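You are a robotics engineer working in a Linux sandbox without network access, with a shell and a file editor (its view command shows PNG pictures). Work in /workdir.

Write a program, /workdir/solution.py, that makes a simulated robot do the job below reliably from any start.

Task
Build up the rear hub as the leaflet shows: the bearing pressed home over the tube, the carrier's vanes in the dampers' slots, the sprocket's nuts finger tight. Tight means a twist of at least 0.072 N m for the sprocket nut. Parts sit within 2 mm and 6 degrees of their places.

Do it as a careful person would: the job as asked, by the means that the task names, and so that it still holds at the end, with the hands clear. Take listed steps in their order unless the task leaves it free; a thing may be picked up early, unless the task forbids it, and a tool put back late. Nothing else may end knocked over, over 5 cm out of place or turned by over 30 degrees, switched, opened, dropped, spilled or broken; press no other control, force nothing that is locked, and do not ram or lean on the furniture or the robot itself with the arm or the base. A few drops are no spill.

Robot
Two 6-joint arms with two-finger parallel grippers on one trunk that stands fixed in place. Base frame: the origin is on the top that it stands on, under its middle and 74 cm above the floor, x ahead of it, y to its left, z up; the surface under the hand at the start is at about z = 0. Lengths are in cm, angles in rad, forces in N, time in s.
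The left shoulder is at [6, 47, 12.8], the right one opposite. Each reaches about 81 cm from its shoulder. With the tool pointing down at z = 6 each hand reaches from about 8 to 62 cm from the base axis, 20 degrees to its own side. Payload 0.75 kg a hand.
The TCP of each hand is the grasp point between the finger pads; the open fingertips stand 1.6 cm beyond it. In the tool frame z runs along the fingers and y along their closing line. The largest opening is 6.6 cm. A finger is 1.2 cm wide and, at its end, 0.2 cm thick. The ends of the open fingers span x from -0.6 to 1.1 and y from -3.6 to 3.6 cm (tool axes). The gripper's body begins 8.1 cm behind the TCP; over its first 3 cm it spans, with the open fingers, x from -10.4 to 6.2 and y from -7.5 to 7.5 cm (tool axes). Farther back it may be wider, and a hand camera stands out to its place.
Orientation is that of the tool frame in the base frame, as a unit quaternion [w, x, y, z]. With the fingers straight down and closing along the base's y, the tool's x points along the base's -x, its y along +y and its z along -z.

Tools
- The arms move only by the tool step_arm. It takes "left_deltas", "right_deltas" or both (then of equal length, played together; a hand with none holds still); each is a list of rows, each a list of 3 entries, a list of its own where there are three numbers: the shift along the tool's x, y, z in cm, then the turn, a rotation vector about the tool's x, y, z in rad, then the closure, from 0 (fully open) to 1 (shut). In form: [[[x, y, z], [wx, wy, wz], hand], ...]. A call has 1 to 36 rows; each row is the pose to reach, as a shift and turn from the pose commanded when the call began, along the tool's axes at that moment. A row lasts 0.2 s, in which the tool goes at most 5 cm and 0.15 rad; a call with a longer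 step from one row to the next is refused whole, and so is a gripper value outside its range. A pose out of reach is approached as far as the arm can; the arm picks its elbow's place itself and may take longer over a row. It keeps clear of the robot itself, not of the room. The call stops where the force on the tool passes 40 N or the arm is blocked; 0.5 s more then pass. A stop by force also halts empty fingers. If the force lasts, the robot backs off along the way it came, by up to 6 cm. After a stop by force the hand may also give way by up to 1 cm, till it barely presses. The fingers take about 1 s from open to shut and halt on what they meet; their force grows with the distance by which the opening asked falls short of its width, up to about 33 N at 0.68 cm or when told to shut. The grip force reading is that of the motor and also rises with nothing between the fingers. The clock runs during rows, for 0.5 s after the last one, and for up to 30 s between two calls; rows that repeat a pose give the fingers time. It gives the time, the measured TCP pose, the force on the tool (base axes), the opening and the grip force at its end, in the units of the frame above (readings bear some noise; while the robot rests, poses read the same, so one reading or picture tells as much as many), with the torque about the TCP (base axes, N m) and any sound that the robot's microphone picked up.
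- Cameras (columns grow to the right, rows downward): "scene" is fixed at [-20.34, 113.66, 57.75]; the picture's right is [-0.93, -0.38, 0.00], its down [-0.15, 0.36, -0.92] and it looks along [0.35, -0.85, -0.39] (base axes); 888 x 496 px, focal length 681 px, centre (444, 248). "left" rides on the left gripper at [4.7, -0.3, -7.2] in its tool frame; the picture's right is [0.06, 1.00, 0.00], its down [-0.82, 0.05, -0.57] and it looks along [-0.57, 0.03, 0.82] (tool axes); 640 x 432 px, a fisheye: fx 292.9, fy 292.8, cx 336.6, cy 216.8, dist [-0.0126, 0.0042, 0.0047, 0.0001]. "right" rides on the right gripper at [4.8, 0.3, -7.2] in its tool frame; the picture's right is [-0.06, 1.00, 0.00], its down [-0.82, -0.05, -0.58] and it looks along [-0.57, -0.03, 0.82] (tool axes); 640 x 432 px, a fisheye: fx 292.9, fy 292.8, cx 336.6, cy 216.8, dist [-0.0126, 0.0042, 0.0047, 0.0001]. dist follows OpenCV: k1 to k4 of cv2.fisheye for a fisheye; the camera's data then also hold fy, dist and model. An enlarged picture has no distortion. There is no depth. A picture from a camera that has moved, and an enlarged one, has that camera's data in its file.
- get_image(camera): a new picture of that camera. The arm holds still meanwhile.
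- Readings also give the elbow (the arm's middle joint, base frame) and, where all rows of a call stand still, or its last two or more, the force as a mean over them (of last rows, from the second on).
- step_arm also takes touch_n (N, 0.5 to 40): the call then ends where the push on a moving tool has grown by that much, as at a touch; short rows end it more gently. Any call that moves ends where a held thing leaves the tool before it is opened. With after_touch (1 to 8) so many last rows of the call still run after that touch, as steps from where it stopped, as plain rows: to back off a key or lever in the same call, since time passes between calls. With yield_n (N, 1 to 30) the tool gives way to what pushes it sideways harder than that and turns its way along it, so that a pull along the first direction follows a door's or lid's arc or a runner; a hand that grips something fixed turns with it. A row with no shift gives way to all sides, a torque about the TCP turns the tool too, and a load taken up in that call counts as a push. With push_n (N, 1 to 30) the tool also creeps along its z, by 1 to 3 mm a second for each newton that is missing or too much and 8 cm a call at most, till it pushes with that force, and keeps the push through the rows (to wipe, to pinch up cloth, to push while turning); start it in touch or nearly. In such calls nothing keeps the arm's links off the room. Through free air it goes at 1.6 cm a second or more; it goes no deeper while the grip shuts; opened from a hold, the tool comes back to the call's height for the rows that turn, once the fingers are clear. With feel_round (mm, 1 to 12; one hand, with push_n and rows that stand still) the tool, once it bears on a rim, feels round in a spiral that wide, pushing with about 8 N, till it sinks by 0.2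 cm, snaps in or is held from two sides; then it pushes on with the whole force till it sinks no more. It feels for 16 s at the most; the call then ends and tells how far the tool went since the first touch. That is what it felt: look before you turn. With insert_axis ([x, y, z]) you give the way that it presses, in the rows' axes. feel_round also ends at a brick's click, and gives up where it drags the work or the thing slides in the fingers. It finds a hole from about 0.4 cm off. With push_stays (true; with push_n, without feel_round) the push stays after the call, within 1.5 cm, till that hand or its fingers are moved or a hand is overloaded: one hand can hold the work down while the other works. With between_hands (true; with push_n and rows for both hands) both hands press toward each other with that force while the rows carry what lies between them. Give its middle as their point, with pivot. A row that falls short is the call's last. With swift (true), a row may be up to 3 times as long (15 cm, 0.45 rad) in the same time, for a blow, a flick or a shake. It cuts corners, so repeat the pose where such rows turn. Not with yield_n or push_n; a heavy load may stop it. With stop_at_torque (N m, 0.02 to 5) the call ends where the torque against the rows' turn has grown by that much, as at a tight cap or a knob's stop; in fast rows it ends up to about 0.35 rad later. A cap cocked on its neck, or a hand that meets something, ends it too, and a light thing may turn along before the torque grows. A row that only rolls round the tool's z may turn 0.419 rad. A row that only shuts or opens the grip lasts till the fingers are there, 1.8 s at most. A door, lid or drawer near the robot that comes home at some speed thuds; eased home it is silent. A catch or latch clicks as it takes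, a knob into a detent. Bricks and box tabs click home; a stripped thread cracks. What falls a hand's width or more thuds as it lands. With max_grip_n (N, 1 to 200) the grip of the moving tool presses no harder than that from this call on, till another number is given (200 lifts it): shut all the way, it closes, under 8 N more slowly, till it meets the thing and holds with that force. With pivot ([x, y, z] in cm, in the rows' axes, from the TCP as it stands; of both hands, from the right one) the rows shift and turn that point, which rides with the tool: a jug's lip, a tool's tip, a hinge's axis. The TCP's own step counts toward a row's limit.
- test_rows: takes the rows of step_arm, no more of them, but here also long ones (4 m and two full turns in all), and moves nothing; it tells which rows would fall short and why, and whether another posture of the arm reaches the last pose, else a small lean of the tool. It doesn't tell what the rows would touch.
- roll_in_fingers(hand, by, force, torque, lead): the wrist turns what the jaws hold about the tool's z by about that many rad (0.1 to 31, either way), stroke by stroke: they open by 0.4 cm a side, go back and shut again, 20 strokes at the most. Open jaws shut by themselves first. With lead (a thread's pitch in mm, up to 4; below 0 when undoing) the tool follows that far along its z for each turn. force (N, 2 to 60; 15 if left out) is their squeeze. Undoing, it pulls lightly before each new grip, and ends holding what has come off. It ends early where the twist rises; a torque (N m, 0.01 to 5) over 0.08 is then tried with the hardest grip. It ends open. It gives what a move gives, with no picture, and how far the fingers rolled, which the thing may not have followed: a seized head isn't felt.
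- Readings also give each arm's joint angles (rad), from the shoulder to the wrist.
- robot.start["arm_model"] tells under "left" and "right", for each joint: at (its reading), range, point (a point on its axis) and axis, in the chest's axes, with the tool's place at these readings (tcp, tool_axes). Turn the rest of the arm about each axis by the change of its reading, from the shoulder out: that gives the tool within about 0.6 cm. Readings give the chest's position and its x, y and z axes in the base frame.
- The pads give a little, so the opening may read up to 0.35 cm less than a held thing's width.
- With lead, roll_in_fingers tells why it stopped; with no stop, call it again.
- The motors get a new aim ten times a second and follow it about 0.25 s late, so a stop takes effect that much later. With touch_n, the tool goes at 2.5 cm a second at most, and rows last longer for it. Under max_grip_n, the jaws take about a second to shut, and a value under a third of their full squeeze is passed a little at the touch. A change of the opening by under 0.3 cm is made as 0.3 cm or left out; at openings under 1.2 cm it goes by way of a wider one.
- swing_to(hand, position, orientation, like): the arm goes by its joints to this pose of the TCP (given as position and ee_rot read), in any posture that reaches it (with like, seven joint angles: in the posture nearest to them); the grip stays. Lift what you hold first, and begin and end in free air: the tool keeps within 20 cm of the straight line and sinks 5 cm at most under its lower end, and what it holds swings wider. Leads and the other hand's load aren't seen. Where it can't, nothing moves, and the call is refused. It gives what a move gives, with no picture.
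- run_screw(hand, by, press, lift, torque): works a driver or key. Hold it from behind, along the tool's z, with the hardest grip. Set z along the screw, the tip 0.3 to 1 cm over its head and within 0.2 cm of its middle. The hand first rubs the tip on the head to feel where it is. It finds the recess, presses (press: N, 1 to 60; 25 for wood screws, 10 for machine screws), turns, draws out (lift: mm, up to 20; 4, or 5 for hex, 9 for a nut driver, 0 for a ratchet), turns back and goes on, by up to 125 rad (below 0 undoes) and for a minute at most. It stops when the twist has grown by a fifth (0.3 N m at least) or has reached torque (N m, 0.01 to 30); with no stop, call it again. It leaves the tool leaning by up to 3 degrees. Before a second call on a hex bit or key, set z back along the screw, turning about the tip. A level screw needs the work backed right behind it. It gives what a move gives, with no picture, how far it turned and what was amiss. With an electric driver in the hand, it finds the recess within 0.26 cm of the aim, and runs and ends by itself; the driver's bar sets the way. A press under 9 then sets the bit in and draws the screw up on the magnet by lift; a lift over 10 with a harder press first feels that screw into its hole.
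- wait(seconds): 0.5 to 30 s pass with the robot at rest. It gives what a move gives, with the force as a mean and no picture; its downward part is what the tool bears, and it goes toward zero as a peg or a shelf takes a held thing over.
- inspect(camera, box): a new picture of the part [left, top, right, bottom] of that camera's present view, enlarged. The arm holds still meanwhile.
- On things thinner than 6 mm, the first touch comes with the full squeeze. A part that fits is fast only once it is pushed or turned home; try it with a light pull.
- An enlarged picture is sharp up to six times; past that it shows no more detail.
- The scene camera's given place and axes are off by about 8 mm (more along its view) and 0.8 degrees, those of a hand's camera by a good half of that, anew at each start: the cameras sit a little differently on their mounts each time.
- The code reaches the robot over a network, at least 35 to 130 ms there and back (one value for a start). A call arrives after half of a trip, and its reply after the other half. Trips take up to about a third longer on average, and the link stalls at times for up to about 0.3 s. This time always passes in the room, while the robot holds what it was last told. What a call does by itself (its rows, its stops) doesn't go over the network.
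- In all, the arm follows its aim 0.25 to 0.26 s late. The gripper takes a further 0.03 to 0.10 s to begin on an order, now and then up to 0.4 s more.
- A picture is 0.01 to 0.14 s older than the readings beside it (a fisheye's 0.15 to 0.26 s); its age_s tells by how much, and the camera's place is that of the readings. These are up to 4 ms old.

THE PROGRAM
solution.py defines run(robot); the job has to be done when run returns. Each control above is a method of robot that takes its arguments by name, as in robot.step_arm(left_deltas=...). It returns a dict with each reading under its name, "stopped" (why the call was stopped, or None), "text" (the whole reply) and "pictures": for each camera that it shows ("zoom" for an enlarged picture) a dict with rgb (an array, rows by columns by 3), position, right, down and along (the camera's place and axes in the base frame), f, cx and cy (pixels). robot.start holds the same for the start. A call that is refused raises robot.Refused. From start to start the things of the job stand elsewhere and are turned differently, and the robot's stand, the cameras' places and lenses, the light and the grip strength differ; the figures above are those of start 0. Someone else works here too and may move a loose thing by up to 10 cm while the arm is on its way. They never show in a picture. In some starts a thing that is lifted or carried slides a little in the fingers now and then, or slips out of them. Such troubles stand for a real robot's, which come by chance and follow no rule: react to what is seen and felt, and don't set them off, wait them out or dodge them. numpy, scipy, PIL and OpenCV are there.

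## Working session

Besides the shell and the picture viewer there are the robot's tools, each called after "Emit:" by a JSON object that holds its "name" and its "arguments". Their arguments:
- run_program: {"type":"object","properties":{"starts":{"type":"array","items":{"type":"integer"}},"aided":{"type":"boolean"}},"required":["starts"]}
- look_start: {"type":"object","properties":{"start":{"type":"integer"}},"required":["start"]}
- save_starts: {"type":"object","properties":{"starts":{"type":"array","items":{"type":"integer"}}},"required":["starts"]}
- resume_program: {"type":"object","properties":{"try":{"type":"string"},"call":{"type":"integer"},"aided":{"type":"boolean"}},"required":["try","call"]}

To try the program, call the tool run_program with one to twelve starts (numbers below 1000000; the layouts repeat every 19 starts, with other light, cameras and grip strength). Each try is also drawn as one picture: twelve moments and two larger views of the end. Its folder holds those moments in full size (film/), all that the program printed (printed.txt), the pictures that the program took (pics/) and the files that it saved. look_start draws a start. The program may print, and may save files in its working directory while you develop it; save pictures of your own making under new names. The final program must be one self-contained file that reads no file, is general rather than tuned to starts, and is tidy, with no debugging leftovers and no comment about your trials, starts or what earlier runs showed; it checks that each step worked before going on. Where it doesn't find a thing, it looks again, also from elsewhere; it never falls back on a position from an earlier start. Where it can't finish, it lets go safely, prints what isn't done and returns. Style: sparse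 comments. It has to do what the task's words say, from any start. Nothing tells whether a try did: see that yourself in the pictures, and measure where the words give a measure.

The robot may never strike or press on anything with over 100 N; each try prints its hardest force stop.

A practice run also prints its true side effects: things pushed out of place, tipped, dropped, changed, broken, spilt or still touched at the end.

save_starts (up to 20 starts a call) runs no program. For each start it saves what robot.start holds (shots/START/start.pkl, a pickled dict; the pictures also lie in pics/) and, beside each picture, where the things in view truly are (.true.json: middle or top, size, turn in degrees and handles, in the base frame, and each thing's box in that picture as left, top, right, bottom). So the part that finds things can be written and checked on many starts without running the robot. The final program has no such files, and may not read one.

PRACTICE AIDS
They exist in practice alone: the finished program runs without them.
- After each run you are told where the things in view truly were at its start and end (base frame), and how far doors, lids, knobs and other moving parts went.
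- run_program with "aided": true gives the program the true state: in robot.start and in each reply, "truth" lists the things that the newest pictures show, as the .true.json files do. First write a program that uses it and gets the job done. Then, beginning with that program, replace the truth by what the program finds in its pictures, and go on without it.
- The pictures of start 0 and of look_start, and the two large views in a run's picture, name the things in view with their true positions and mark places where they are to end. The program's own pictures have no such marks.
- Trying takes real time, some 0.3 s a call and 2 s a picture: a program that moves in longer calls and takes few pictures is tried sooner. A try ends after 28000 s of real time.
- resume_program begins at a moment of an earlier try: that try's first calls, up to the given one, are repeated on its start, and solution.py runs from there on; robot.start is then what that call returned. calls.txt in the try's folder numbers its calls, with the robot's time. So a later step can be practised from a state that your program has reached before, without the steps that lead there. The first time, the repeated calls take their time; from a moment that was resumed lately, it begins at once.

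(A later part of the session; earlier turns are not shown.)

```bash
cd /workdir && cat src/a_geom.py src/b_view.py
```

```text
"""Builds up a rear hub: tube, bearing, four dampers, carrier, sprocket, four nuts. Lengths in cm."""
import cv2
import numpy as np
from scipy.optimize import least_squares
from scipy.spatial.transform import Rotation

PI = np.pi
norm, inv = np.linalg.norm, np.linalg.inv


# ---------------------------------------------------------------- geometry

def rot(vector):
    return cv2.Rodrigues(np.array(vector, float))[0]


def rotvec(R):
    return Rotation.from_matrix(R[:3, :3]).as_rotvec()


def frame(p=(0, 0, 0), R=None):
    T = np.eye(4)
    T[:3, 3] = p
    if R is not None:
        T[:3, :3] = R
    return T


def upright(x=0.0, y=0.0, z=0.0, yaw=0.0):
    return frame((x, y, z), rot((0, 0, yaw)))


def nudge(d):
    return frame(d[3:], rot(d[:3]))


def offset(A, B):
    """Turn and shift that take frame A to frame B, in A's axes."""
    D = inv(A) @ B
    return np.r_[rotvec(D), D[:3, 3]]


def put(T, points):
    return np.asarray(points, float) @ T[:3, :3].T + T[:3, 3]


def wrap(angle, period=2 * PI):
    return (angle + period / 2) % period - period / 2


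def heading(T):
    return np.arctan2(T[1, 0], T[0, 0])


def tilt(T):
    return np.arccos(min(1.0, T[2, 2]))


def levelled(T, z=None):
    return upright(T[0, 3], T[1, 3], T[2, 3] if z is None else z, heading(T))


def apart(A, B):
    return norm(A[:2, 3] - B[:2, 3])


def polar(r, angle):
    return np.array([r * np.cos(angle), r * np.sin(angle)])


def off_segment(points, a, b):
    """How far points of the plane lie from the segment a-b."""
    d = b - a
    t = np.clip(((points - a) * d).sum(-1) / ((d * d).sum(-1) + 1e-9), 0, 1)
    return norm(points - a - t[..., None] * d, axis=-1)


def motions(T):
    """Takes a small turn and shift given in a frame at T to the same motion in the frame that T is given in."""
    R = T[:3, :3]
    return np.block([[R, np.zeros((3, 3))], [np.cross(T[:3, 3], R.T).T, R]])


def raised(T, dz):
    return frame((0, 0, dz)) @ T


def at_height(T, z):
    return raised(T, z - T[2, 3])


def turned(T, n):
    return [T @ upright(yaw=2 * PI * k / n) for k in range(n)]


# ---------------------------------------------------------------- shapes of the parts

def arc(r, z, n, centre=(0, 0), span=PI):
    a = ((np.arange(n) + 0.5) / n * 2 - 1) * span
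    return np.c_[centre[0] + r * np.cos(a), centre[1] + r * np.sin(a), 0 * a + z, -np.sin(a), np.cos(a), 0 * a]


def drum(r, height, centre=(0, 0)):
    return np.vstack([arc(r, z, 16, centre)[:, :3] for z in (0, height)])


def line(a, b, n):
    a, b = np.array(a, float), np.array(b, float)
    along = a + ((np.arange(n) + 0.5) / n)[:, None] * (b - a)
    return np.c_[along, np.tile((b - a) / norm(b - a), (n, 1))]


def around(edges, n, first=0.0):
    E = np.vstack(edges)
    turns = [rot((0, 0, first + 2 * PI * i / n)) for i in range(n)]
    return [np.c_[E[:, :3] @ R.T, E[:, 3:] @ R.T] for R in turns]


class Shape:
    """Edge samples (place, tangent), upright cylinders seen by their outline, and a height map. Fold 0 is round."""
    CELL = 0.04

    def __init__(self, name, fold, radius, height, edges, relief=lambda x, y, r: 0 * r, posts=(), turns=1):
        self.name, self.fold, self.radius, self.height = name, fold, radius, height
        self.edges, self.posts = np.vstack(edges), posts
        self.turns = np.arange(turns) * 2 * PI / max(fold, 1) / turns
        self.level = np.percentile(self.edges[:, 2], 65)
        self.half = int(radius / self.CELL) + 6
        x, y = np.meshgrid(*[np.arange(-self.half, self.half + 1) * self.CELL] * 2, indexing='ij')
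        self.relief = cv2.erode(relief(x, y, np.hypot(x, y)).astype(np.float32), np.ones((3, 3), np.uint8))

    def samples(self, eye):
        edges = [self.edges]
        for centre, r, z0, z1, n in self.posts:
            d = eye[:2] - centre
            if norm(d) > 1.5 * r:
                for side in (-1, 1):
                    xy = centre + polar(r, np.arctan2(d[1], d[0]) + side * np.arccos(r / norm(d)))
                    edges.append(line((*xy, z0), (*xy, z1), n))
        return np.vstack(edges)

    def hides(self, points, eye):
        ray = eye - points
        ray /= norm(ray, axis=1)[:, None]
        rise = np.maximum(ray[:, 2], 0.2)
        first = np.maximum(0.12, -points[:, 2] / rise)
        last = np.maximum(first, (self.height - points[:, 2]) / rise)
        t = first[:, None] + (last - first)[:, None] * np.linspace(0, 1, 28) ** 1.5
        Q = points[:, None] + ray[:, None] * t[..., None]
        i = np.clip(np.rint(Q[..., :2] / self.CELL).astype(int) + self.half, 0, 2 * self.half)
        top = self.relief[i[..., 0], i[..., 1]]
        return ((top > 0) & (Q[..., 2] < top - 0.07)).any(1)


BOSS_TOP, SEAT, RIM, POCKET = 7.05, 5.85, 6.0, 4.6
PLATE, STEP, STUD_TOP, BOLT_CIRCLE = 2.3, 3.1, 4.4, 4.5
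STUDS = [polar(BOLT_CIRCLE, PI / 4 + k * PI / 2) for k in range(4)]
DAMPER_AXIS = 3.85
DAMPER_BLOCK = np.array([(-1.36, 0.5), (1.87, 0.5), (1.6, 1.82), (1.03, 3.0), (0.42, 3.8), (-1.83, 1.56)])


def off_stud(x, y):
    return np.hypot(abs(x) - STUDS[0][0], abs(y) - STUDS[0][1])


def make_hub():
    edges = [arc(6.4, RIM, 72), arc(5.79, RIM, 72), arc(2.4, BOSS_TOP, 40), arc(1.95, BOSS_TOP, 36),
             arc(0.945, 5.7, 24), arc(1.1, SEAT, 16), arc(1.88, SEAT, 20), arc(7.2, 4.41, 72), arc(5.79, POCKET, 40)]
    edges += around([line((2.6, s, 5.94), (5.6, s, 5.94), 8) for s in (-0.245, 0.245)], 4, PI / 4)
    edges += around([arc(0.16, 4.41, 4, (6.82, 0))], 20)

    def relief(x, y, r):
        rib = np.minimum(abs(x - y), abs(x + y)) < 0.35
        return np.select([r < 0.95, r < 1.9, r < 2.4, (r < 5.8) & rib, r < 5.8, r < 6.4, r < 7.2],
                         [1, SEAT, BOSS_TOP, 5.95, POCKET, RIM, 4.4], 0)
    return Shape('hub', 4, 7.2, BOSS_TOP, edges, relief, turns=12)


def make_tube():
    edges = [arc(0.595, 4.8, 24), arc(0.725, 4.8, 16), arc(0.825, 4.7, 24), arc(0.825, 0.1, 20)]
    return Shape('tube', 0, 0.825, 4.8, edges, lambda x, y, r: ((r > 0.6) & (r < 0.825)) * 4.72,
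                 [(np.zeros(2), 0.825, 0.2, 4.6, 16)])


def make_bearing():
    edges = [arc(1.545, 1.2, 48), arc(0.888, 1.2, 36), arc(1.84, 1.11, 36), arc(1.84, 0.06, 36), arc(0.595, 1.11, 20)]
    return Shape('bearing', 0, 1.85, 1.2, edges, lambda x, y, r: ((r > 0.6) & (r < 1.85)) * 1.15,
                 [(np.zeros(2), 1.84, 0.15, 1.05, 4)])


def make_damper():
    edges = []
    sides = list(zip(DAMPER_BLOCK, np.roll(DAMPER_BLOCK, -1, 0)))
    for flip in ((1, 1), (1, -1)):
        for a, b in sides:
            trim = 0.15 * (b - a) / norm(b - a)
            edges += [line((*(a + trim) * flip, z), (*(b - trim) * flip, z), int(norm(b - a) * 3.5) + 1)
                      for z in (0.06, 2.33)]

    def relief(x, y, r):
        block = np.all([(b[0] - a[0]) * (abs(y) - a[1]) > (b[1] - a[1]) * (x - a[0]) for a, b in sides], 0)
        return np.select([block, (abs(y) < 0.6) & (x > -1.05) & (x < 1.5)], [2.35, 0.4], 0)
    return Shape('damper', 1, 3.9, 2.4, edges, relief, turns=40)


def make_carrier():
    edges = [arc(6.4, PLATE - 0.1, 90), arc(6.4, 0.63, 72), arc(2.71, STEP, 32), arc(2.85, PLATE + 0.02, 32),
             arc(1.7, 4.6, 32), arc(1.8, STEP, 24), arc(0.63, 4.6, 24)]
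    edges += [arc(r, z, 12, c) for c in STUDS for r, z in ((0.29, STUD_TOP), (0.39, PLATE))]
    posts = [(c, 0.39, PLATE + 0.1, STUD_TOP - 0.15, 9) for c in STUDS] + [(np.zeros(2), 1.8, STEP, 4.5, 5)]

    def relief(x, y, r):
        return np.select([r < 0.63, r < 1.8, r < 2.85, off_stud(x, y) < 0.39, r < 6.4],
                         [2, 4.55, STEP - 0.05, STUD_TOP - 0.05, PLATE - 0.05], 0)
    return Shape('carrier', 4, 6.4, 4.6, edges, relief, posts, turns=12)


def make_sprocket():
    edges, w = [], 0.417
    for z, n in ((0.6, 2), (0.0, 1)):
        window = [arc(4.03, z, 4 * n, span=w), arc(5.98, z, 6 * n, span=w)]
        window += [line((*polar(4.1, s), z), (*polar(5.9, s), z), 3 * n) for s in (-w, w)]
        edges += [arc(2.895, z, 24 * n)] + around(window, 4) + [arc(0.455, z, 6 * n, c) for c in STUDS]
    edges += around([line((7.21, 0.29 * s, 0.6), (7.55, 0.11 * s, 0.6), 1) for s in (-1, 1)], 36)
    edges += around([line((6.905, -0.05, 0.6), (6.905, 0.05, 0.6), 1)], 36, PI / 36)

    def relief(x, y, r):
        a = np.arctan2(y, x)
        window = (abs(wrap(a, PI / 2)) < w) & (r > 4.03) & (r < 5.98)
        rim = 6.9 + 0.7 * np.clip(1.15 - abs(wrap(a, PI / 18)) / 0.062, 0, 1)
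        return ((r > 2.9) & (r < rim) & ~window & (off_stud(x, y) > 0.455)) * 0.6
    return Shape('sprocket', 4, 7.6, 0.6, edges, relief, turns=20)


def make_nut():
    edges = [arc(0.428, 1.05, 30), arc(0.845, 0.1, 30)]
    edges += around([line((0.65, -0.32, 1.05), (0.65, 0.32, 1.05), 6), line((0.65, 0.375, 0.35), (0.65, 0.375, 1), 3)], 6)

    def relief(x, y, r):
        return np.select([r < 0.43, r * np.cos(wrap(np.arctan2(y, x), PI / 3)) < 0.65, r < 0.85], [0, 1.05, 0.1], 0)
    return Shape('nut', 6, 0.85, 1.05, edges, relief, turns=3)


def make_leaflet():
    def at(slope, y):
        return -9.65 + 0.5 * slope, y, 0.5 + 0.866 * slope
    edges = [line(at(s, -21), at(s, 21), 40) for s in (0, 29.7)] + [line(at(0, y), at(29.7, y), 30) for y in (-21, 21)]
    edges += [line(at(s, -20), at(s, 20), 20) for s in (9.7, 18.3)]
    edges += [line(at(1.15, y), at(26.75, y), 15) for y in (-6.65, 6.65)]
    return Shape('leaflet', 1, 1, 26.5, edges)


HUB, TUBE, BEARING, DAMPER = make_hub(), make_tube(), make_bearing(), make_damper()
CARRIER, SPROCKET, NUT, LEAFLET = make_carrier(), make_sprocket(), make_nut(), make_leaflet()
STAND = Shape('stand', 0, 6.8, 2.2, [arc(6.8, 2.2, 8)])


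# ---------------------------------------------------------------- pictures

class View:
    """One picture. Poses in it are in the camera's frame; `told` is where the camera is said to be."""

    def __init__(self, picture):
        self.rgb = picture['rgb']
        self.size = np.array(self.rgb.shape[1::-1])
        self.f = np.array([picture['f'], picture.get('fy', picture['f'])])
        self.centre = np.array([picture['cx'], picture['cy']]) - 0.5
        self.dist = picture['dist'] if picture.get('model') == 'fisheye' else None
        U, _, V = np.linalg.svd(np.array([picture['right'], picture['down'], picture['along']]).T)
        self.told = self.pose = frame(picture['position'], U @ V)
        tone = np.sqrt(self.rgb.astype(np.float32))
        self.tone = cv2.GaussianBlur(tone * float(180 / max(np.percentile(tone[::8, ::8], 75), 6)), (0, 0), 0.9)
        self.marked = (cv2.Sobel(self.tone, -1, 1, 0) ** 2 + cv2.Sobel(self.tone, -1, 0, 1) ** 2).sum(2) > 60 ** 2
        self.free = np.ones(self.rgb.shape[:2], np.uint8)
        if self.dist is not None:
            v, u = np.indices(self.free.shape)
            self.free[np.hypot(u - self.centre[0], v - self.centre[1]) > 1.06 * self.f[0]] = 0

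    def pixels(self, P):
        if self.dist is None:
            return P[..., :2] / np.maximum(P[..., 2:], 0.1) * self.f + self.centre
        r = norm(P[..., :2], axis=-1, keepdims=True) + 1e-9
        theta = np.minimum(np.arctan2(r, P[..., 2:]), 1.5)
        return P[..., :2] / r * theta * np.polyval([*self.dist[::-1], 1], theta ** 2) * self.f + self.centre

    def rays(self, uv):
        xy = (np.asarray(uv, float) - self.centre) / self.f
        if self.dist is not None:
            r = theta = norm(xy, axis=-1, keepdims=True) + 1e-9
            for _ in range(4):
                theta = r / np.polyval([*self.dist[::-1], 1], theta ** 2)
            return np.concatenate([xy / r * np.sin(theta), np.cos(theta)], -1)
        return np.concatenate([xy, np.ones_like(xy[..., :1])], -1)

    def shows(self, uv):
        i = np.clip(np.rint(uv).astype(int), 0, self.size - 1)
        return (uv > 3).all(-1) & (uv < self.size - 4).all(-1) & (self.free[i[..., 1], i[..., 0]] > 0)

    def area(self, points, margin=0):
        """The pixels that the hull of these points covers."""
        mask, points = np.zeros_like(self.free), points[points[:, 2] > 0.5]
        if len(points) > 2:
            hull = cv2.convexHull(np.clip(self.pixels(points), -3000, 3000).astype(np.int32))
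            cv2.fillConvexPoly(mask, hull, 1)
            cv2.polylines(mask, [hull], True, 1, 2 * margin + 1)
        return mask > 0

    def block(self, points):
        self.free[self.area(points, 3)] = 0

    def marks(self, points):
        """How many pixels of sharp edges show within the hull of these points; the bare table has next to none."""
        return int((self.area(points) & self.marked & (self.free > 0)).sum())

    def clues(self, z, step, least):
        """The squares of a level grid in which the picture shows something."""
        rays = self.rays(np.argwhere(self.marked & (self.free > 0))[:, ::-1]) @ self.pose[:3, :3].T
        rays, eye = rays[rays[:, 2] < -0.6 * norm(rays, axis=1)], self.pose[:3, 3]
        squares = np.rint((eye[:2] + rays[:, :2] * (z - eye[2]) / rays[:, 2:]) / step) @ (1, 1j)
        squares, counts = np.unique(squares, return_counts=True)
        return [(s.real * step, s.imag * step) for s in squares[counts >= least]]

    @staticmethod
    def unhidden(shape, C, E, others):
        for other, D in [(shape, C), *others]:
            E = E[~other.hides(put(inv(D) @ C, E[:, :3]), inv(D)[:3, 3])]
        return E

    def outline(self, shape, C, others=()):
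        """The visible edge samples of a shape at C: places on the shape, pixels, unit normals."""
        E = shape.samples(inv(C)[:3, 3])
        E = self.unhidden(shape, C, E[self.shows(self.pixels(put(C, E[:, :3])))], others)
        uv = self.pixels(put(C, E[:, :3]))
        t = self.pixels(put(C, E[:, :3] + 0.01 * E[:, 3:])) - uv
        t /= norm(t, axis=1)[:, None] + 1e-12
        return E[:, :3], uv, t[:, ::-1] * (-1, 1)

    def edges(self, uv, normal, reach):
        """For each sample, how far along its normal the likeliest edge lies, and how strong it is."""
        k = np.arange(-int(2 * reach + 2), int(2 * reach + 2) + 1.0)
        profile = 0
        for side in (-1.5, 0, 1.5):
            q = uv[:, None] + normal[:, None] * k[:, None] + side * normal[:, None, ::-1] * (1, -1)
            profile = profile + cv2.remap(self.tone, q.astype(np.float32), None, cv2.INTER_LINEAR,
                                          borderMode=cv2.BORDER_REPLICATE) / 3
        g = norm(profile[:, 2:] - profile[:, :-2], axis=2)
        a, b, c, k = g[:, :-2], g[:, 1:-1], g[:, 2:], k[2:-2]
        merit = np.minimum(b, 25) ** 0.7 * ((b > a) & (b >= c)) * np.exp(-0.5 * (k / reach) ** 2)
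        i, j = np.arange(len(g)), merit.argmax(1)
        a, b, c = a[i, j], b[i, j], c[i, j]
        shift = k[j] + np.clip(0.5 * (a - c) / np.minimum(a - 2 * b + c, -1e-6), -1, 1)
        return shift, np.clip((b - 3) / 9, 0, 1) * (merit[i, j] > 0)

    def slopes(self, C, P, uv, normal):
        """How the samples move along their normals with a turn and shift of the shape."""
        g = np.stack([((self.pixels(put(C, P + 0.01 * e)) - uv) * normal).sum(1) / 0.01 for e in np.eye(3)], 1)
        return np.c_[np.cross(P, g), g]

    def fit(self, shape, C, expected, sigma, others=(), reaches=(7, 5, 3, 2, 1.5)):
        """Settles the shape's edges on the picture's, with `expected` +- `sigma` as what is known before."""
        sigma = np.diag(sigma) if np.ndim(sigma) == 1 else sigma
        prior = inv(sigma @ sigma.T)
        for reach in reaches:
            P, uv, normal = self.outline(shape, C, others)
            if len(P) < 12:
                return Match(C, 0.0, 0, prior * 0)
            shift, strength = self.edges(uv, normal, reach)
            J, step, known = self.slopes(C, P, uv, normal), np.zeros(6), offset(C, expected)
            for scale in (1.0, 0.6, 0.35, 0.3):
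                w = strength / (1 + ((shift - J @ step) / (scale * reach)) ** 2)
                w = w / (0.25 + 0.004 * len(P))
                info = J.T @ (J * w[:, None])
                step = np.linalg.solve(info + prior, J.T @ (w * shift) + prior @ known)
            C = C @ nudge(step)
        agree = strength * np.exp(-0.5 * ((shift - J @ step) / 0.9) ** 2)
        return Match(C, float(agree.mean()), len(P), info)

    def seek(self, shape, C, spread, turns=(0.0,), others=(), count=2):
        """The likeliest poses within `spread` of C, found by sliding the outline over the picture seen square on."""
        eye = inv(C)[:3, 3]
        cell = max(min(0.2, shape.radius / 11), norm(eye) / self.f[0], spread / 170)
        n, outlines = int(np.ceil(spread / cell)), []
        for turn in turns:
            T = upright(yaw=turn)
            E = self.unhidden(shape, C @ T, shape.samples(put(inv(T), eye)), others)
            ends = [put(T, P) - eye for P in (E[:, :3], E[:, :3] + 0.01 * E[:, 3:])]
            a, b = (eye[:2] + P[:, :2] * (shape.level - eye[2]) / np.minimum(P[:, 2:], -1) for P in ends)
            kinds = np.rint(np.arctan2(*(b - a).T[::-1]) / PI * 8 + 4).astype(int) % 8
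            near = norm(a, axis=1) < shape.radius + 2 * shape.height + 3
            outlines.append(np.c_[kinds, np.rint(a / cell).astype(int)][near])
        m = max(abs(outline[:, 1:]).max(initial=1) for outline in outlines)
        maps = self.edge_maps(C @ upright(z=shape.level), cell, n + m)
        votes = np.zeros((len(turns), 2 * n + 1, 2 * n + 1), np.float32)
        for tally, outline in zip(votes, outlines):
            for kind, u, v in outline + (0, m, m):
                tally += maps[kind, v:v + 2 * n + 1, u:u + 2 * n + 1]
            tally /= len(outline) + 5
        best, found = votes.max(0), []
        for _ in range(count):
            v, u = np.unravel_index(best.argmax(), best.shape)
            found.append(C @ upright((u - n) * cell, (v - n) * cell, 0, turns[votes[:, v, u].argmax()]))
            cv2.circle(best, (int(u), int(v)), max(3, int(min(spread / 5, shape.radius / 2) / cell)), -1e6, -1)
        return found

    def edge_maps(self, C, cell, n):
        """How clearly an edge of each of eight directions shows, over a square of the plane of C."""
        steps = (np.arange(4 * n + 2) / 2 - n - 0.25) * cell
        uv = self.pixels(C[:3, 3] + steps[:, None, None] * C[:3, 1] + steps[:, None] * C[:3, 0]).astype(np.float32)
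        flat, free = (cv2.resize(cv2.remap(image, uv, None, cv2.INTER_LINEAR), (2 * n + 1, 2 * n + 1),
                                 interpolation=cv2.INTER_AREA) for image in (self.tone, self.free.astype(np.float32)))
        gx, gy = cv2.Sobel(flat, -1, 1, 0) / 8, cv2.Sobel(flat, -1, 0, 1) / 8
        xx, xy, yy = (gx * gx).sum(2), (gx * gy).sum(2), (gy * gy).sum(2)
        power = np.array([xx * c * c + 2 * xy * c * s + yy * s * s for c, s in polar(1, np.arange(8) * PI / 8).T.tolist()])
        top = power.max(0) + 1e-6
        maps = (power / top) ** 2 / (1 + 5 / np.sqrt(top)) * cv2.erode((free > 0.99).astype(np.uint8), None)
        maps -= 0.7 * maps.mean(0)
        return np.array([cv2.GaussianBlur(m, (0, 0), 0.7) for m in maps])


class Match:
    def __init__(self, pose, score, samples, info):
        self.pose, self.score, self.samples, self.info = pose, score, samples, info
```

```bash
cd /workdir && cat src/c_kin.py src/d_arm.py src/e_cal.py
```

```text
# ---------------------------------------------------------------- the arms
# A "hand" frame has its origin between the fingertips, z up along the fingers, x away from the camera.

TIP = frame((0, 0, 1.6), np.diag([-1.0, 1.0, -1.0]))


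def about_y(a):
    c, s = np.cos(a), np.sin(a)
    return np.array([[c, 0, s], [0, 1, 0], [-s, 0, c]])


def about_z(a):
    c, s = np.cos(a), np.sin(a)
    return np.array([[c, -s, 0], [s, c, 0], [0, 0, 1]])


def leaning(angle, towards=0.0):
    """The fingers point that far from straight down, towards a heading."""
    return frame(R=about_z(towards) @ about_y(-angle) @ about_z(-towards))


def finger_edges(width):
    edges = []
    for s in (-1, 1):
        y = width / 2 - 0.01
        edges += [line((-0.72, s * y, 0), (0.08, s * y, 0), 10),
                  line((0.216, s * (y + 0.01), 0.1), (1.453, s * (y + 0.357), 3.5), 24),
                  line((-0.861, s * (y + 0.259), 0.2), (-1.323, s * (y + 1.273), 2.5), 20)]
    return Shape('fingers', 1, 1.5, 0.0, edges)


def finger_body(width, side):
    corners = [(-0.9, 0, 0), (0.2, 0, 0), (-0.9, 0.2, 0), (0.2, 0.2, 0), (2.2, 0.55, 5.5), (-1.3, 0.3, 2.5),
               (-1.4, 1.35, 2.5), (-1.9, 2.9, 5.5), (-1.9, 0.55, 5.5), (2.2, 3.5, 5.5)]
    return (np.array(corners) + (0, width / 2, 0)) * (1, side, 1)


class Linkage:
    """Joints: waist, upper arm from upright, elbow, forearm roll, wrist bend, wrist roll."""
    LOW = np.array([-2.9, -1.2, 0.5, -1.5, 0.25, -2.85])
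    HIGH = np.array([2.9, 1.35, 2.85, 1.5, 2.13, 2.85])

    def __init__(self, model, chest):
        points = np.array(model['point'])
        self.shoulder = points[1] + chest
        self.upper, self.fore = norm(points[3] - points[1]), norm(points[5] - points[3])
        self.palm = norm(model['tcp'] - points[5]) + TIP[2, 3]

    def hand(self, q):
        waist = about_z(q[0])
        fore = waist @ about_y(q[1] + q[2])
        R = fore @ about_z(q[3]) @ about_y(q[4]) @ about_z(q[5])
        p = self.upper * (waist @ about_y(q[1]))[:, 2] + self.fore * fore[:, 2] + self.palm * R[:, 2]
        return frame(self.shoulder + p, R @ TIP[:3, :3])

    def joints(self, H):
        w = H[:3, 3] + self.palm * H[:3, 2] - self.shoulder
        a, b = self.upper, self.fore
        elbow = np.arccos(np.clip((w @ w - a * a - b * b) / (2 * a * b), -1, 1))
        waist = np.arctan2(w[1], w[0])
        upper = np.arctan2(norm(w[:2]), w[2]) - np.arctan2(b * np.sin(elbow), a + b * np.cos(elbow))
        R = (about_z(waist) @ about_y(upper + elbow)).T @ H[:3, :3] @ TIP[:3, :3]
        return np.array([waist, upper, elbow, np.arctan2(R[1, 2], R[0, 2]), np.arccos(np.clip(R[2, 2], -1, 1)),
                         np.arctan2(R[2, 1], -R[2, 0])])

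    def course(self, H):
        """Bearing, range and height from the shoulder, then lean and twist: blends of these stay in reach."""
        d = H[:3, 3] - self.shoulder
        bearing = np.arctan2(d[1], d[0])
        R = about_z(-bearing) @ H[:3, :3]
        lean = np.array([-R[1, 2], R[0, 2], 0]) / np.sinc(tilt(R) / PI)
        return np.array([bearing, norm(d[:2]), d[2], lean[0], lean[1], heading(rot(-lean) @ R)])

    def on_course(self, c):
        return frame(self.shoulder + (*polar(c[1], c[0]), c[2]), about_z(c[0]) @ rot((c[3], c[4], 0)) @ about_z(c[5]))


class Hitch(Exception):
    """Something didn't go as planned, and the step has to be tried afresh."""


class Arm:
    """One arm, steered by where its hand truly is: the joints' zero errors and their play are allowed for."""
    PLAY = np.array([2.5, 12, 7.5, 2, 2, 2]) / 1000
    STIFFNESS = np.array([400, 370, 250, 100, 100, 100])
    OPEN = 6.6

    def __init__(self, robot, side):
        self.robot, self.side = robot, side
        self.links = Linkage(robot.start['arm_model'][side], robot.start['chest position'])
        self.zero, self.slack, self.closure = np.zeros(6), np.zeros(6), 0.0
        self.load = self.grip = self.held = None
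        self.parked, self.sounds = False, ''
        self.note(robot.start)
        self.lens = View(robot.start['pictures'][side])
        self.mount = self.nominal_mount = inv(self.hand) @ self.lens.told
        self.finger_matches = []

    def note(self, reply):
        w, x, y, z = reply[self.side + '_ee_rot']
        tool = frame(reply[self.side + '_position'], Rotation.from_quat([x, y, z, w]).as_matrix())
        self.q = self.links.joints(tool @ TIP)
        self.width, self.push = reply[self.side + '_width'], reply[self.side + '_contact_force'][2]
        self.twist, self.stopped = reply[self.side + '_moment'][2], reply.get('stopped')
        self.sounds += str(reply.get('heard') or '')

    @property
    def hand(self):
        return self.links.hand(self.q + self.zero)

    @property
    def height(self):
        return self.hand[2, 3]

    def camera(self, q):
        return self.links.hand(q + self.zero) @ self.mount

    def reaches(self, H):
        q = self.links.joints(H) - self.zero
        return bool(((q > self.links.LOW) & (q < self.links.HIGH)).all())

    def bearing(self, T):
        return np.arctan2(*(T[:2, 3] - self.links.shoulder[:2])[::-1])

    def span(self, T):
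        return norm(T[:2, 3] - self.links.shoulder[:2])

    def aloft(self, inward, span, lean=0.0):
        """A pose high over the table, swung that far from straight ahead towards the other arm."""
        return self.links.on_course([-np.sign(self.links.shoulder[1]) * inward, span, 11.5, 0, -lean, 0])

    def path(self, start, goal, pace):
        a, b = self.links.course(start), self.links.course(goal)
        d = b - a
        travel = norm([d[0] * max(a[1], b[1]), d[1], d[2]])
        turn = norm(d[3:5]) + abs(d[0] + d[5])
        n = max(travel / pace, turn / 0.13)
        ramp = np.r_[0.35, 0.7] if n > 3 else np.zeros(0)
        steps = np.r_[ramp, np.ones(int(np.ceil(max(n - 2 * ramp.sum(), 1)))), ramp[::-1]]
        return [self.links.on_course(a + d * t) for t in np.cumsum(steps) / steps.sum()]

    def send(self, rows, may_stop=False, **options):
        rows = [[list(map(float, r[3:])), list(map(float, r[:3])), float(self.closure)] for r in rows]
        self.note(self.robot.step_arm(**{self.side + '_deltas': rows}, **options))
        if self.stopped:
            self.slack = np.zeros(6)
        if self.load and self.width < self.grip.width - 0.45:
            lost, self.load = self.load, None
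            lost.pose, lost.known = levelled(self.hand @ self.held, 0), False
            raise Hitch(f'the {lost.shape.name} slipped out of the fingers')
        if self.stopped and not may_stop:
            raise Hitch(self.stopped)

    def follow(self, poses, hold=1):
        """Plays hand poses as rows, each joint being led by its play in the direction that it moves."""
        poses = list(poses)
        while poses:
            before = latest = self.q
            slack, rows = self.slack, []
            origin = last = self.links.hand(before + slack) @ TIP
            while poses and len(rows) < 28:
                aim = self.links.joints(poses.pop(0)) - self.zero
                moves = abs(aim - latest) > self.PLAY / 5 + 0.0005
                slack, latest = np.where(moves, np.sign(aim - latest) * self.PLAY, slack), np.where(moves, aim, latest)
                step = offset(last, self.links.hand(aim + slack) @ TIP)
                n = int(max(norm(step[:3]) / 0.145, norm(step[3:]) / 4.7)) + 1
                rows += [offset(origin, last @ nudge(step * (k + 1) / n)) for k in range(n)]
                last = last @ nudge(step)
            self.send((rows + rows[-1:] * hold)[:36])
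            moved = abs(self.q - before) > 0.003
            self.slack = np.where(moved, slack, np.clip(aim + slack - self.q, -self.PLAY, self.PLAY))

    def move(self, *goals, pace=4.0, hold=1):
        poses = [self.hand]
        for goal in goals:
            poses += self.path(poses[-1], goal, pace)
        self.follow(poses[1:], hold)

    def rise(self, dz, pace=1.5):
        self.move(raised(self.hand, dz), pace=pace)

    def line_up(self, goal, point=(0, 0, 0), within=0.05):
        """Comes down to just over the goal, so that every large joint ends turning one way, and trims the rest."""
        self.move(frame((*polar(0.65, self.bearing(goal) + PI / 2), 2.6)) @ goal, pace=3, hold=0)
        self.move(raised(goal, 1.7), raised(goal, 0.7), pace=0.5)
        for _ in range(6):
            H = self.hand
            here, miss = put(H, point), put(goal, point) - put(H, point)
            if norm(miss[:2]) < within and miss[2] > -0.45:
                return
            bend = np.clip(miss[:2] @ polar(1, self.bearing(H)), -0.15, 0.15) / self.links.palm
            drop = max(-miss[2], 0) * 0.4
            self.move(frame(here + (*miss[:2], -drop)) @ leaning(bend, self.bearing(H)) @ frame(-here) @ H, pace=0.5)
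        if norm((put(goal, point) - put(self.hand, point))[:2]) > 0.25:
            raise Hitch('the hand does not get to its place')

    def lower(self, z, step=0.45, touch=3.5):
        """Goes straight down to a height in short steps; stops early, and says so, where it touches something."""
        least = self.push
        for _ in range(int((self.height - z) / step) + 6):
            left = self.height - z
            if left < 0.08:
                return False
            self.rise(-min(step, left - 0.1 * (left > 0.4)), pace=0.4)
            if self.push > least + touch:
                return True
            least = min(least + 0.7, self.push)
        return self.height > z + 0.2

    def bear(self, force, rows):
        """Leads the joints by as much as they give under a straight downward push of this force."""
        before, slack, tip = self.q, self.slack, self.links.hand(self.q)[2, 3]
        levers = np.array([tip - self.links.hand(before + 1e-4 * e)[2, 3] for e in np.eye(6)]) * 100
        lead = force * levers / self.STIFFNESS
        origin = self.links.hand(before + slack) @ TIP
        aims = [before + slack + (lead - slack) * min(k / rows, 1) for k in range(1, rows + 3)]
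        self.send([offset(origin, self.links.hand(aim) @ TIP) for aim in aims], may_stop=True)
        if not self.stopped:
            self.slack = lead + before - self.q

    def roll(self, angle, pace, **options):
        n = int(abs(angle) / pace) + 1
        self.send([np.r_[0, 0, angle * min(k / n, 1), 0, 0, 0] for k in range(1, n + 3)], **options)

    def set_opening(self, width):
        self.closure = np.clip(1 - width / self.OPEN, 0, 1)

    def jaws(self, width):
        self.set_opening(width)
        self.send([np.zeros(6)])

    def look(self, points=None, box=(176, 0, 496, 320)):
        """An enlarged picture, of these places if any are given, with the fingers masked."""
        if points is not None:
            uv = self.lens.pixels(put(inv(self.camera(self.q)), points))
            low, high = uv.min(0), uv.max(0)
            half = np.clip((high - low).max() / 2, 54, 214)
            middle = np.clip((low + high) / 2, half, self.lens.size - half)
            box = [*(middle - half), *(middle + half)]
        view = View(self.robot.inspect(camera=self.side, box=[int(v) for v in box])['pictures']['zoom'])
        view.arm, view.q, view.pose = self, self.q, self.camera(self.q)
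        view.load = self.load and (self.load.shape, inv(self.mount) @ self.held)
        for side in (-1, 1) if self.finger_matches else ():
            view.block(put(inv(self.mount), finger_body(self.width, side)))
        return view

    def find_mount(self):
        """Finds how the camera sits on the hand from pictures of the fingers."""
        views = []
        for width in (1.0, 3.6, self.OPEN):
            self.jaws(width)
            views.append((self.look(box=(186, 70, 486, 370)), finger_edges(self.width)))
        view, shape = views[1]
        starts = [C for depth in (-1.4, -0.7, 0, 0.7, 1.4)
                  for C in view.seek(shape, frame((0, 0, depth)) @ inv(self.nominal_mount), 1.6)]
        tries = [[v.fit(s, C, C, [0.015] * 3 + [0.5] * 3, reaches=(12, 8, 5, 3, 2, 1.5)) for v, s in views]
                 for C in starts]
        best = max(tries, key=lambda matches: sum(m.score for m in matches))
        if min(m.score for m in best) < 0.45:
            raise Hitch('the fingers do not show clearly')
        info = sum(m.info for m in best) + np.diag([4e3] * 3 + [1] * 3)
        pull = sum(m.info @ offset(best[1].pose, m.pose) for m in best)
        self.mount, self.finger_matches = inv(best[1].pose @ nudge(np.linalg.solve(info, pull))), best


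def weight(info, turn, shift):
    """Root of a match's information, capped by what the shapes and the arm's model are good for."""
    covariance = inv(info + 1e-6 * np.eye(6)) + np.diag([turn ** 2] * 3 + [shift ** 2] * 3)
    return np.linalg.cholesky(inv(covariance)).T


def calibrate(arms, sightings):
    """Finds the joints' zero errors and the cameras' mounts from (view, thing, match) of things at rest.

    Returns the sightings that agree with the result."""
    things = list({id(t): t for _, t, _ in sightings}.values())
    rests = [t.pose for t in things]
    usual = np.r_[0.012, 0.005, 0.005, 0.045, 0.045, 0.045, [0.009] * 3, 0.5, 0.5, 1.0]
    weights = [weight(m.info, 0.002, 0.03) for _, _, m in sightings]
    finger_weights = [[weight(m.info, 0.003, 0.03) for m in arm.finger_matches] for arm in arms]

    def misfit(x):
        out = []
        for arm, own, roots in zip(arms, x[:12 * len(arms)].reshape(-1, 12), finger_weights):
            arm.zero, arm.mount = own[:6], arm.nominal_mount @ nudge(own[6:])
            out += [own / usual] + [W @ offset(m.pose, inv(arm.mount)) for m, W in zip(arm.finger_matches, roots)]
        for thing, rest, own in zip(things, rests, x[12 * len(arms):].reshape(-1, 3)):
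            thing.pose = rest @ upright(own[0], own[1], 0, own[2])
        for (view, thing, match), W in zip(sightings, weights):
            miss = offset(match.pose, inv(view.arm.camera(view.q)) @ thing.pose)
            miss[2] = wrap(miss[2], 2 * PI / thing.shape.fold)
            out.append(W @ miss)
        return np.concatenate(out)

    x = np.concatenate([np.r_[arm.zero, offset(arm.nominal_mount, arm.mount)] for arm in arms]
                       + [np.zeros(3 * len(things))])
    x = least_squares(misfit, x, loss='soft_l1', x_scale='jac', max_nfev=25).x
    x = least_squares(misfit, x, loss='cauchy', f_scale=2.5, x_scale='jac', max_nfev=15).x
    misses = norm(misfit(x)[-6 * len(sightings):].reshape(-1, 6), axis=1)
    return [sighting for sighting, miss in zip(sightings, misses) if miss < 9]
```

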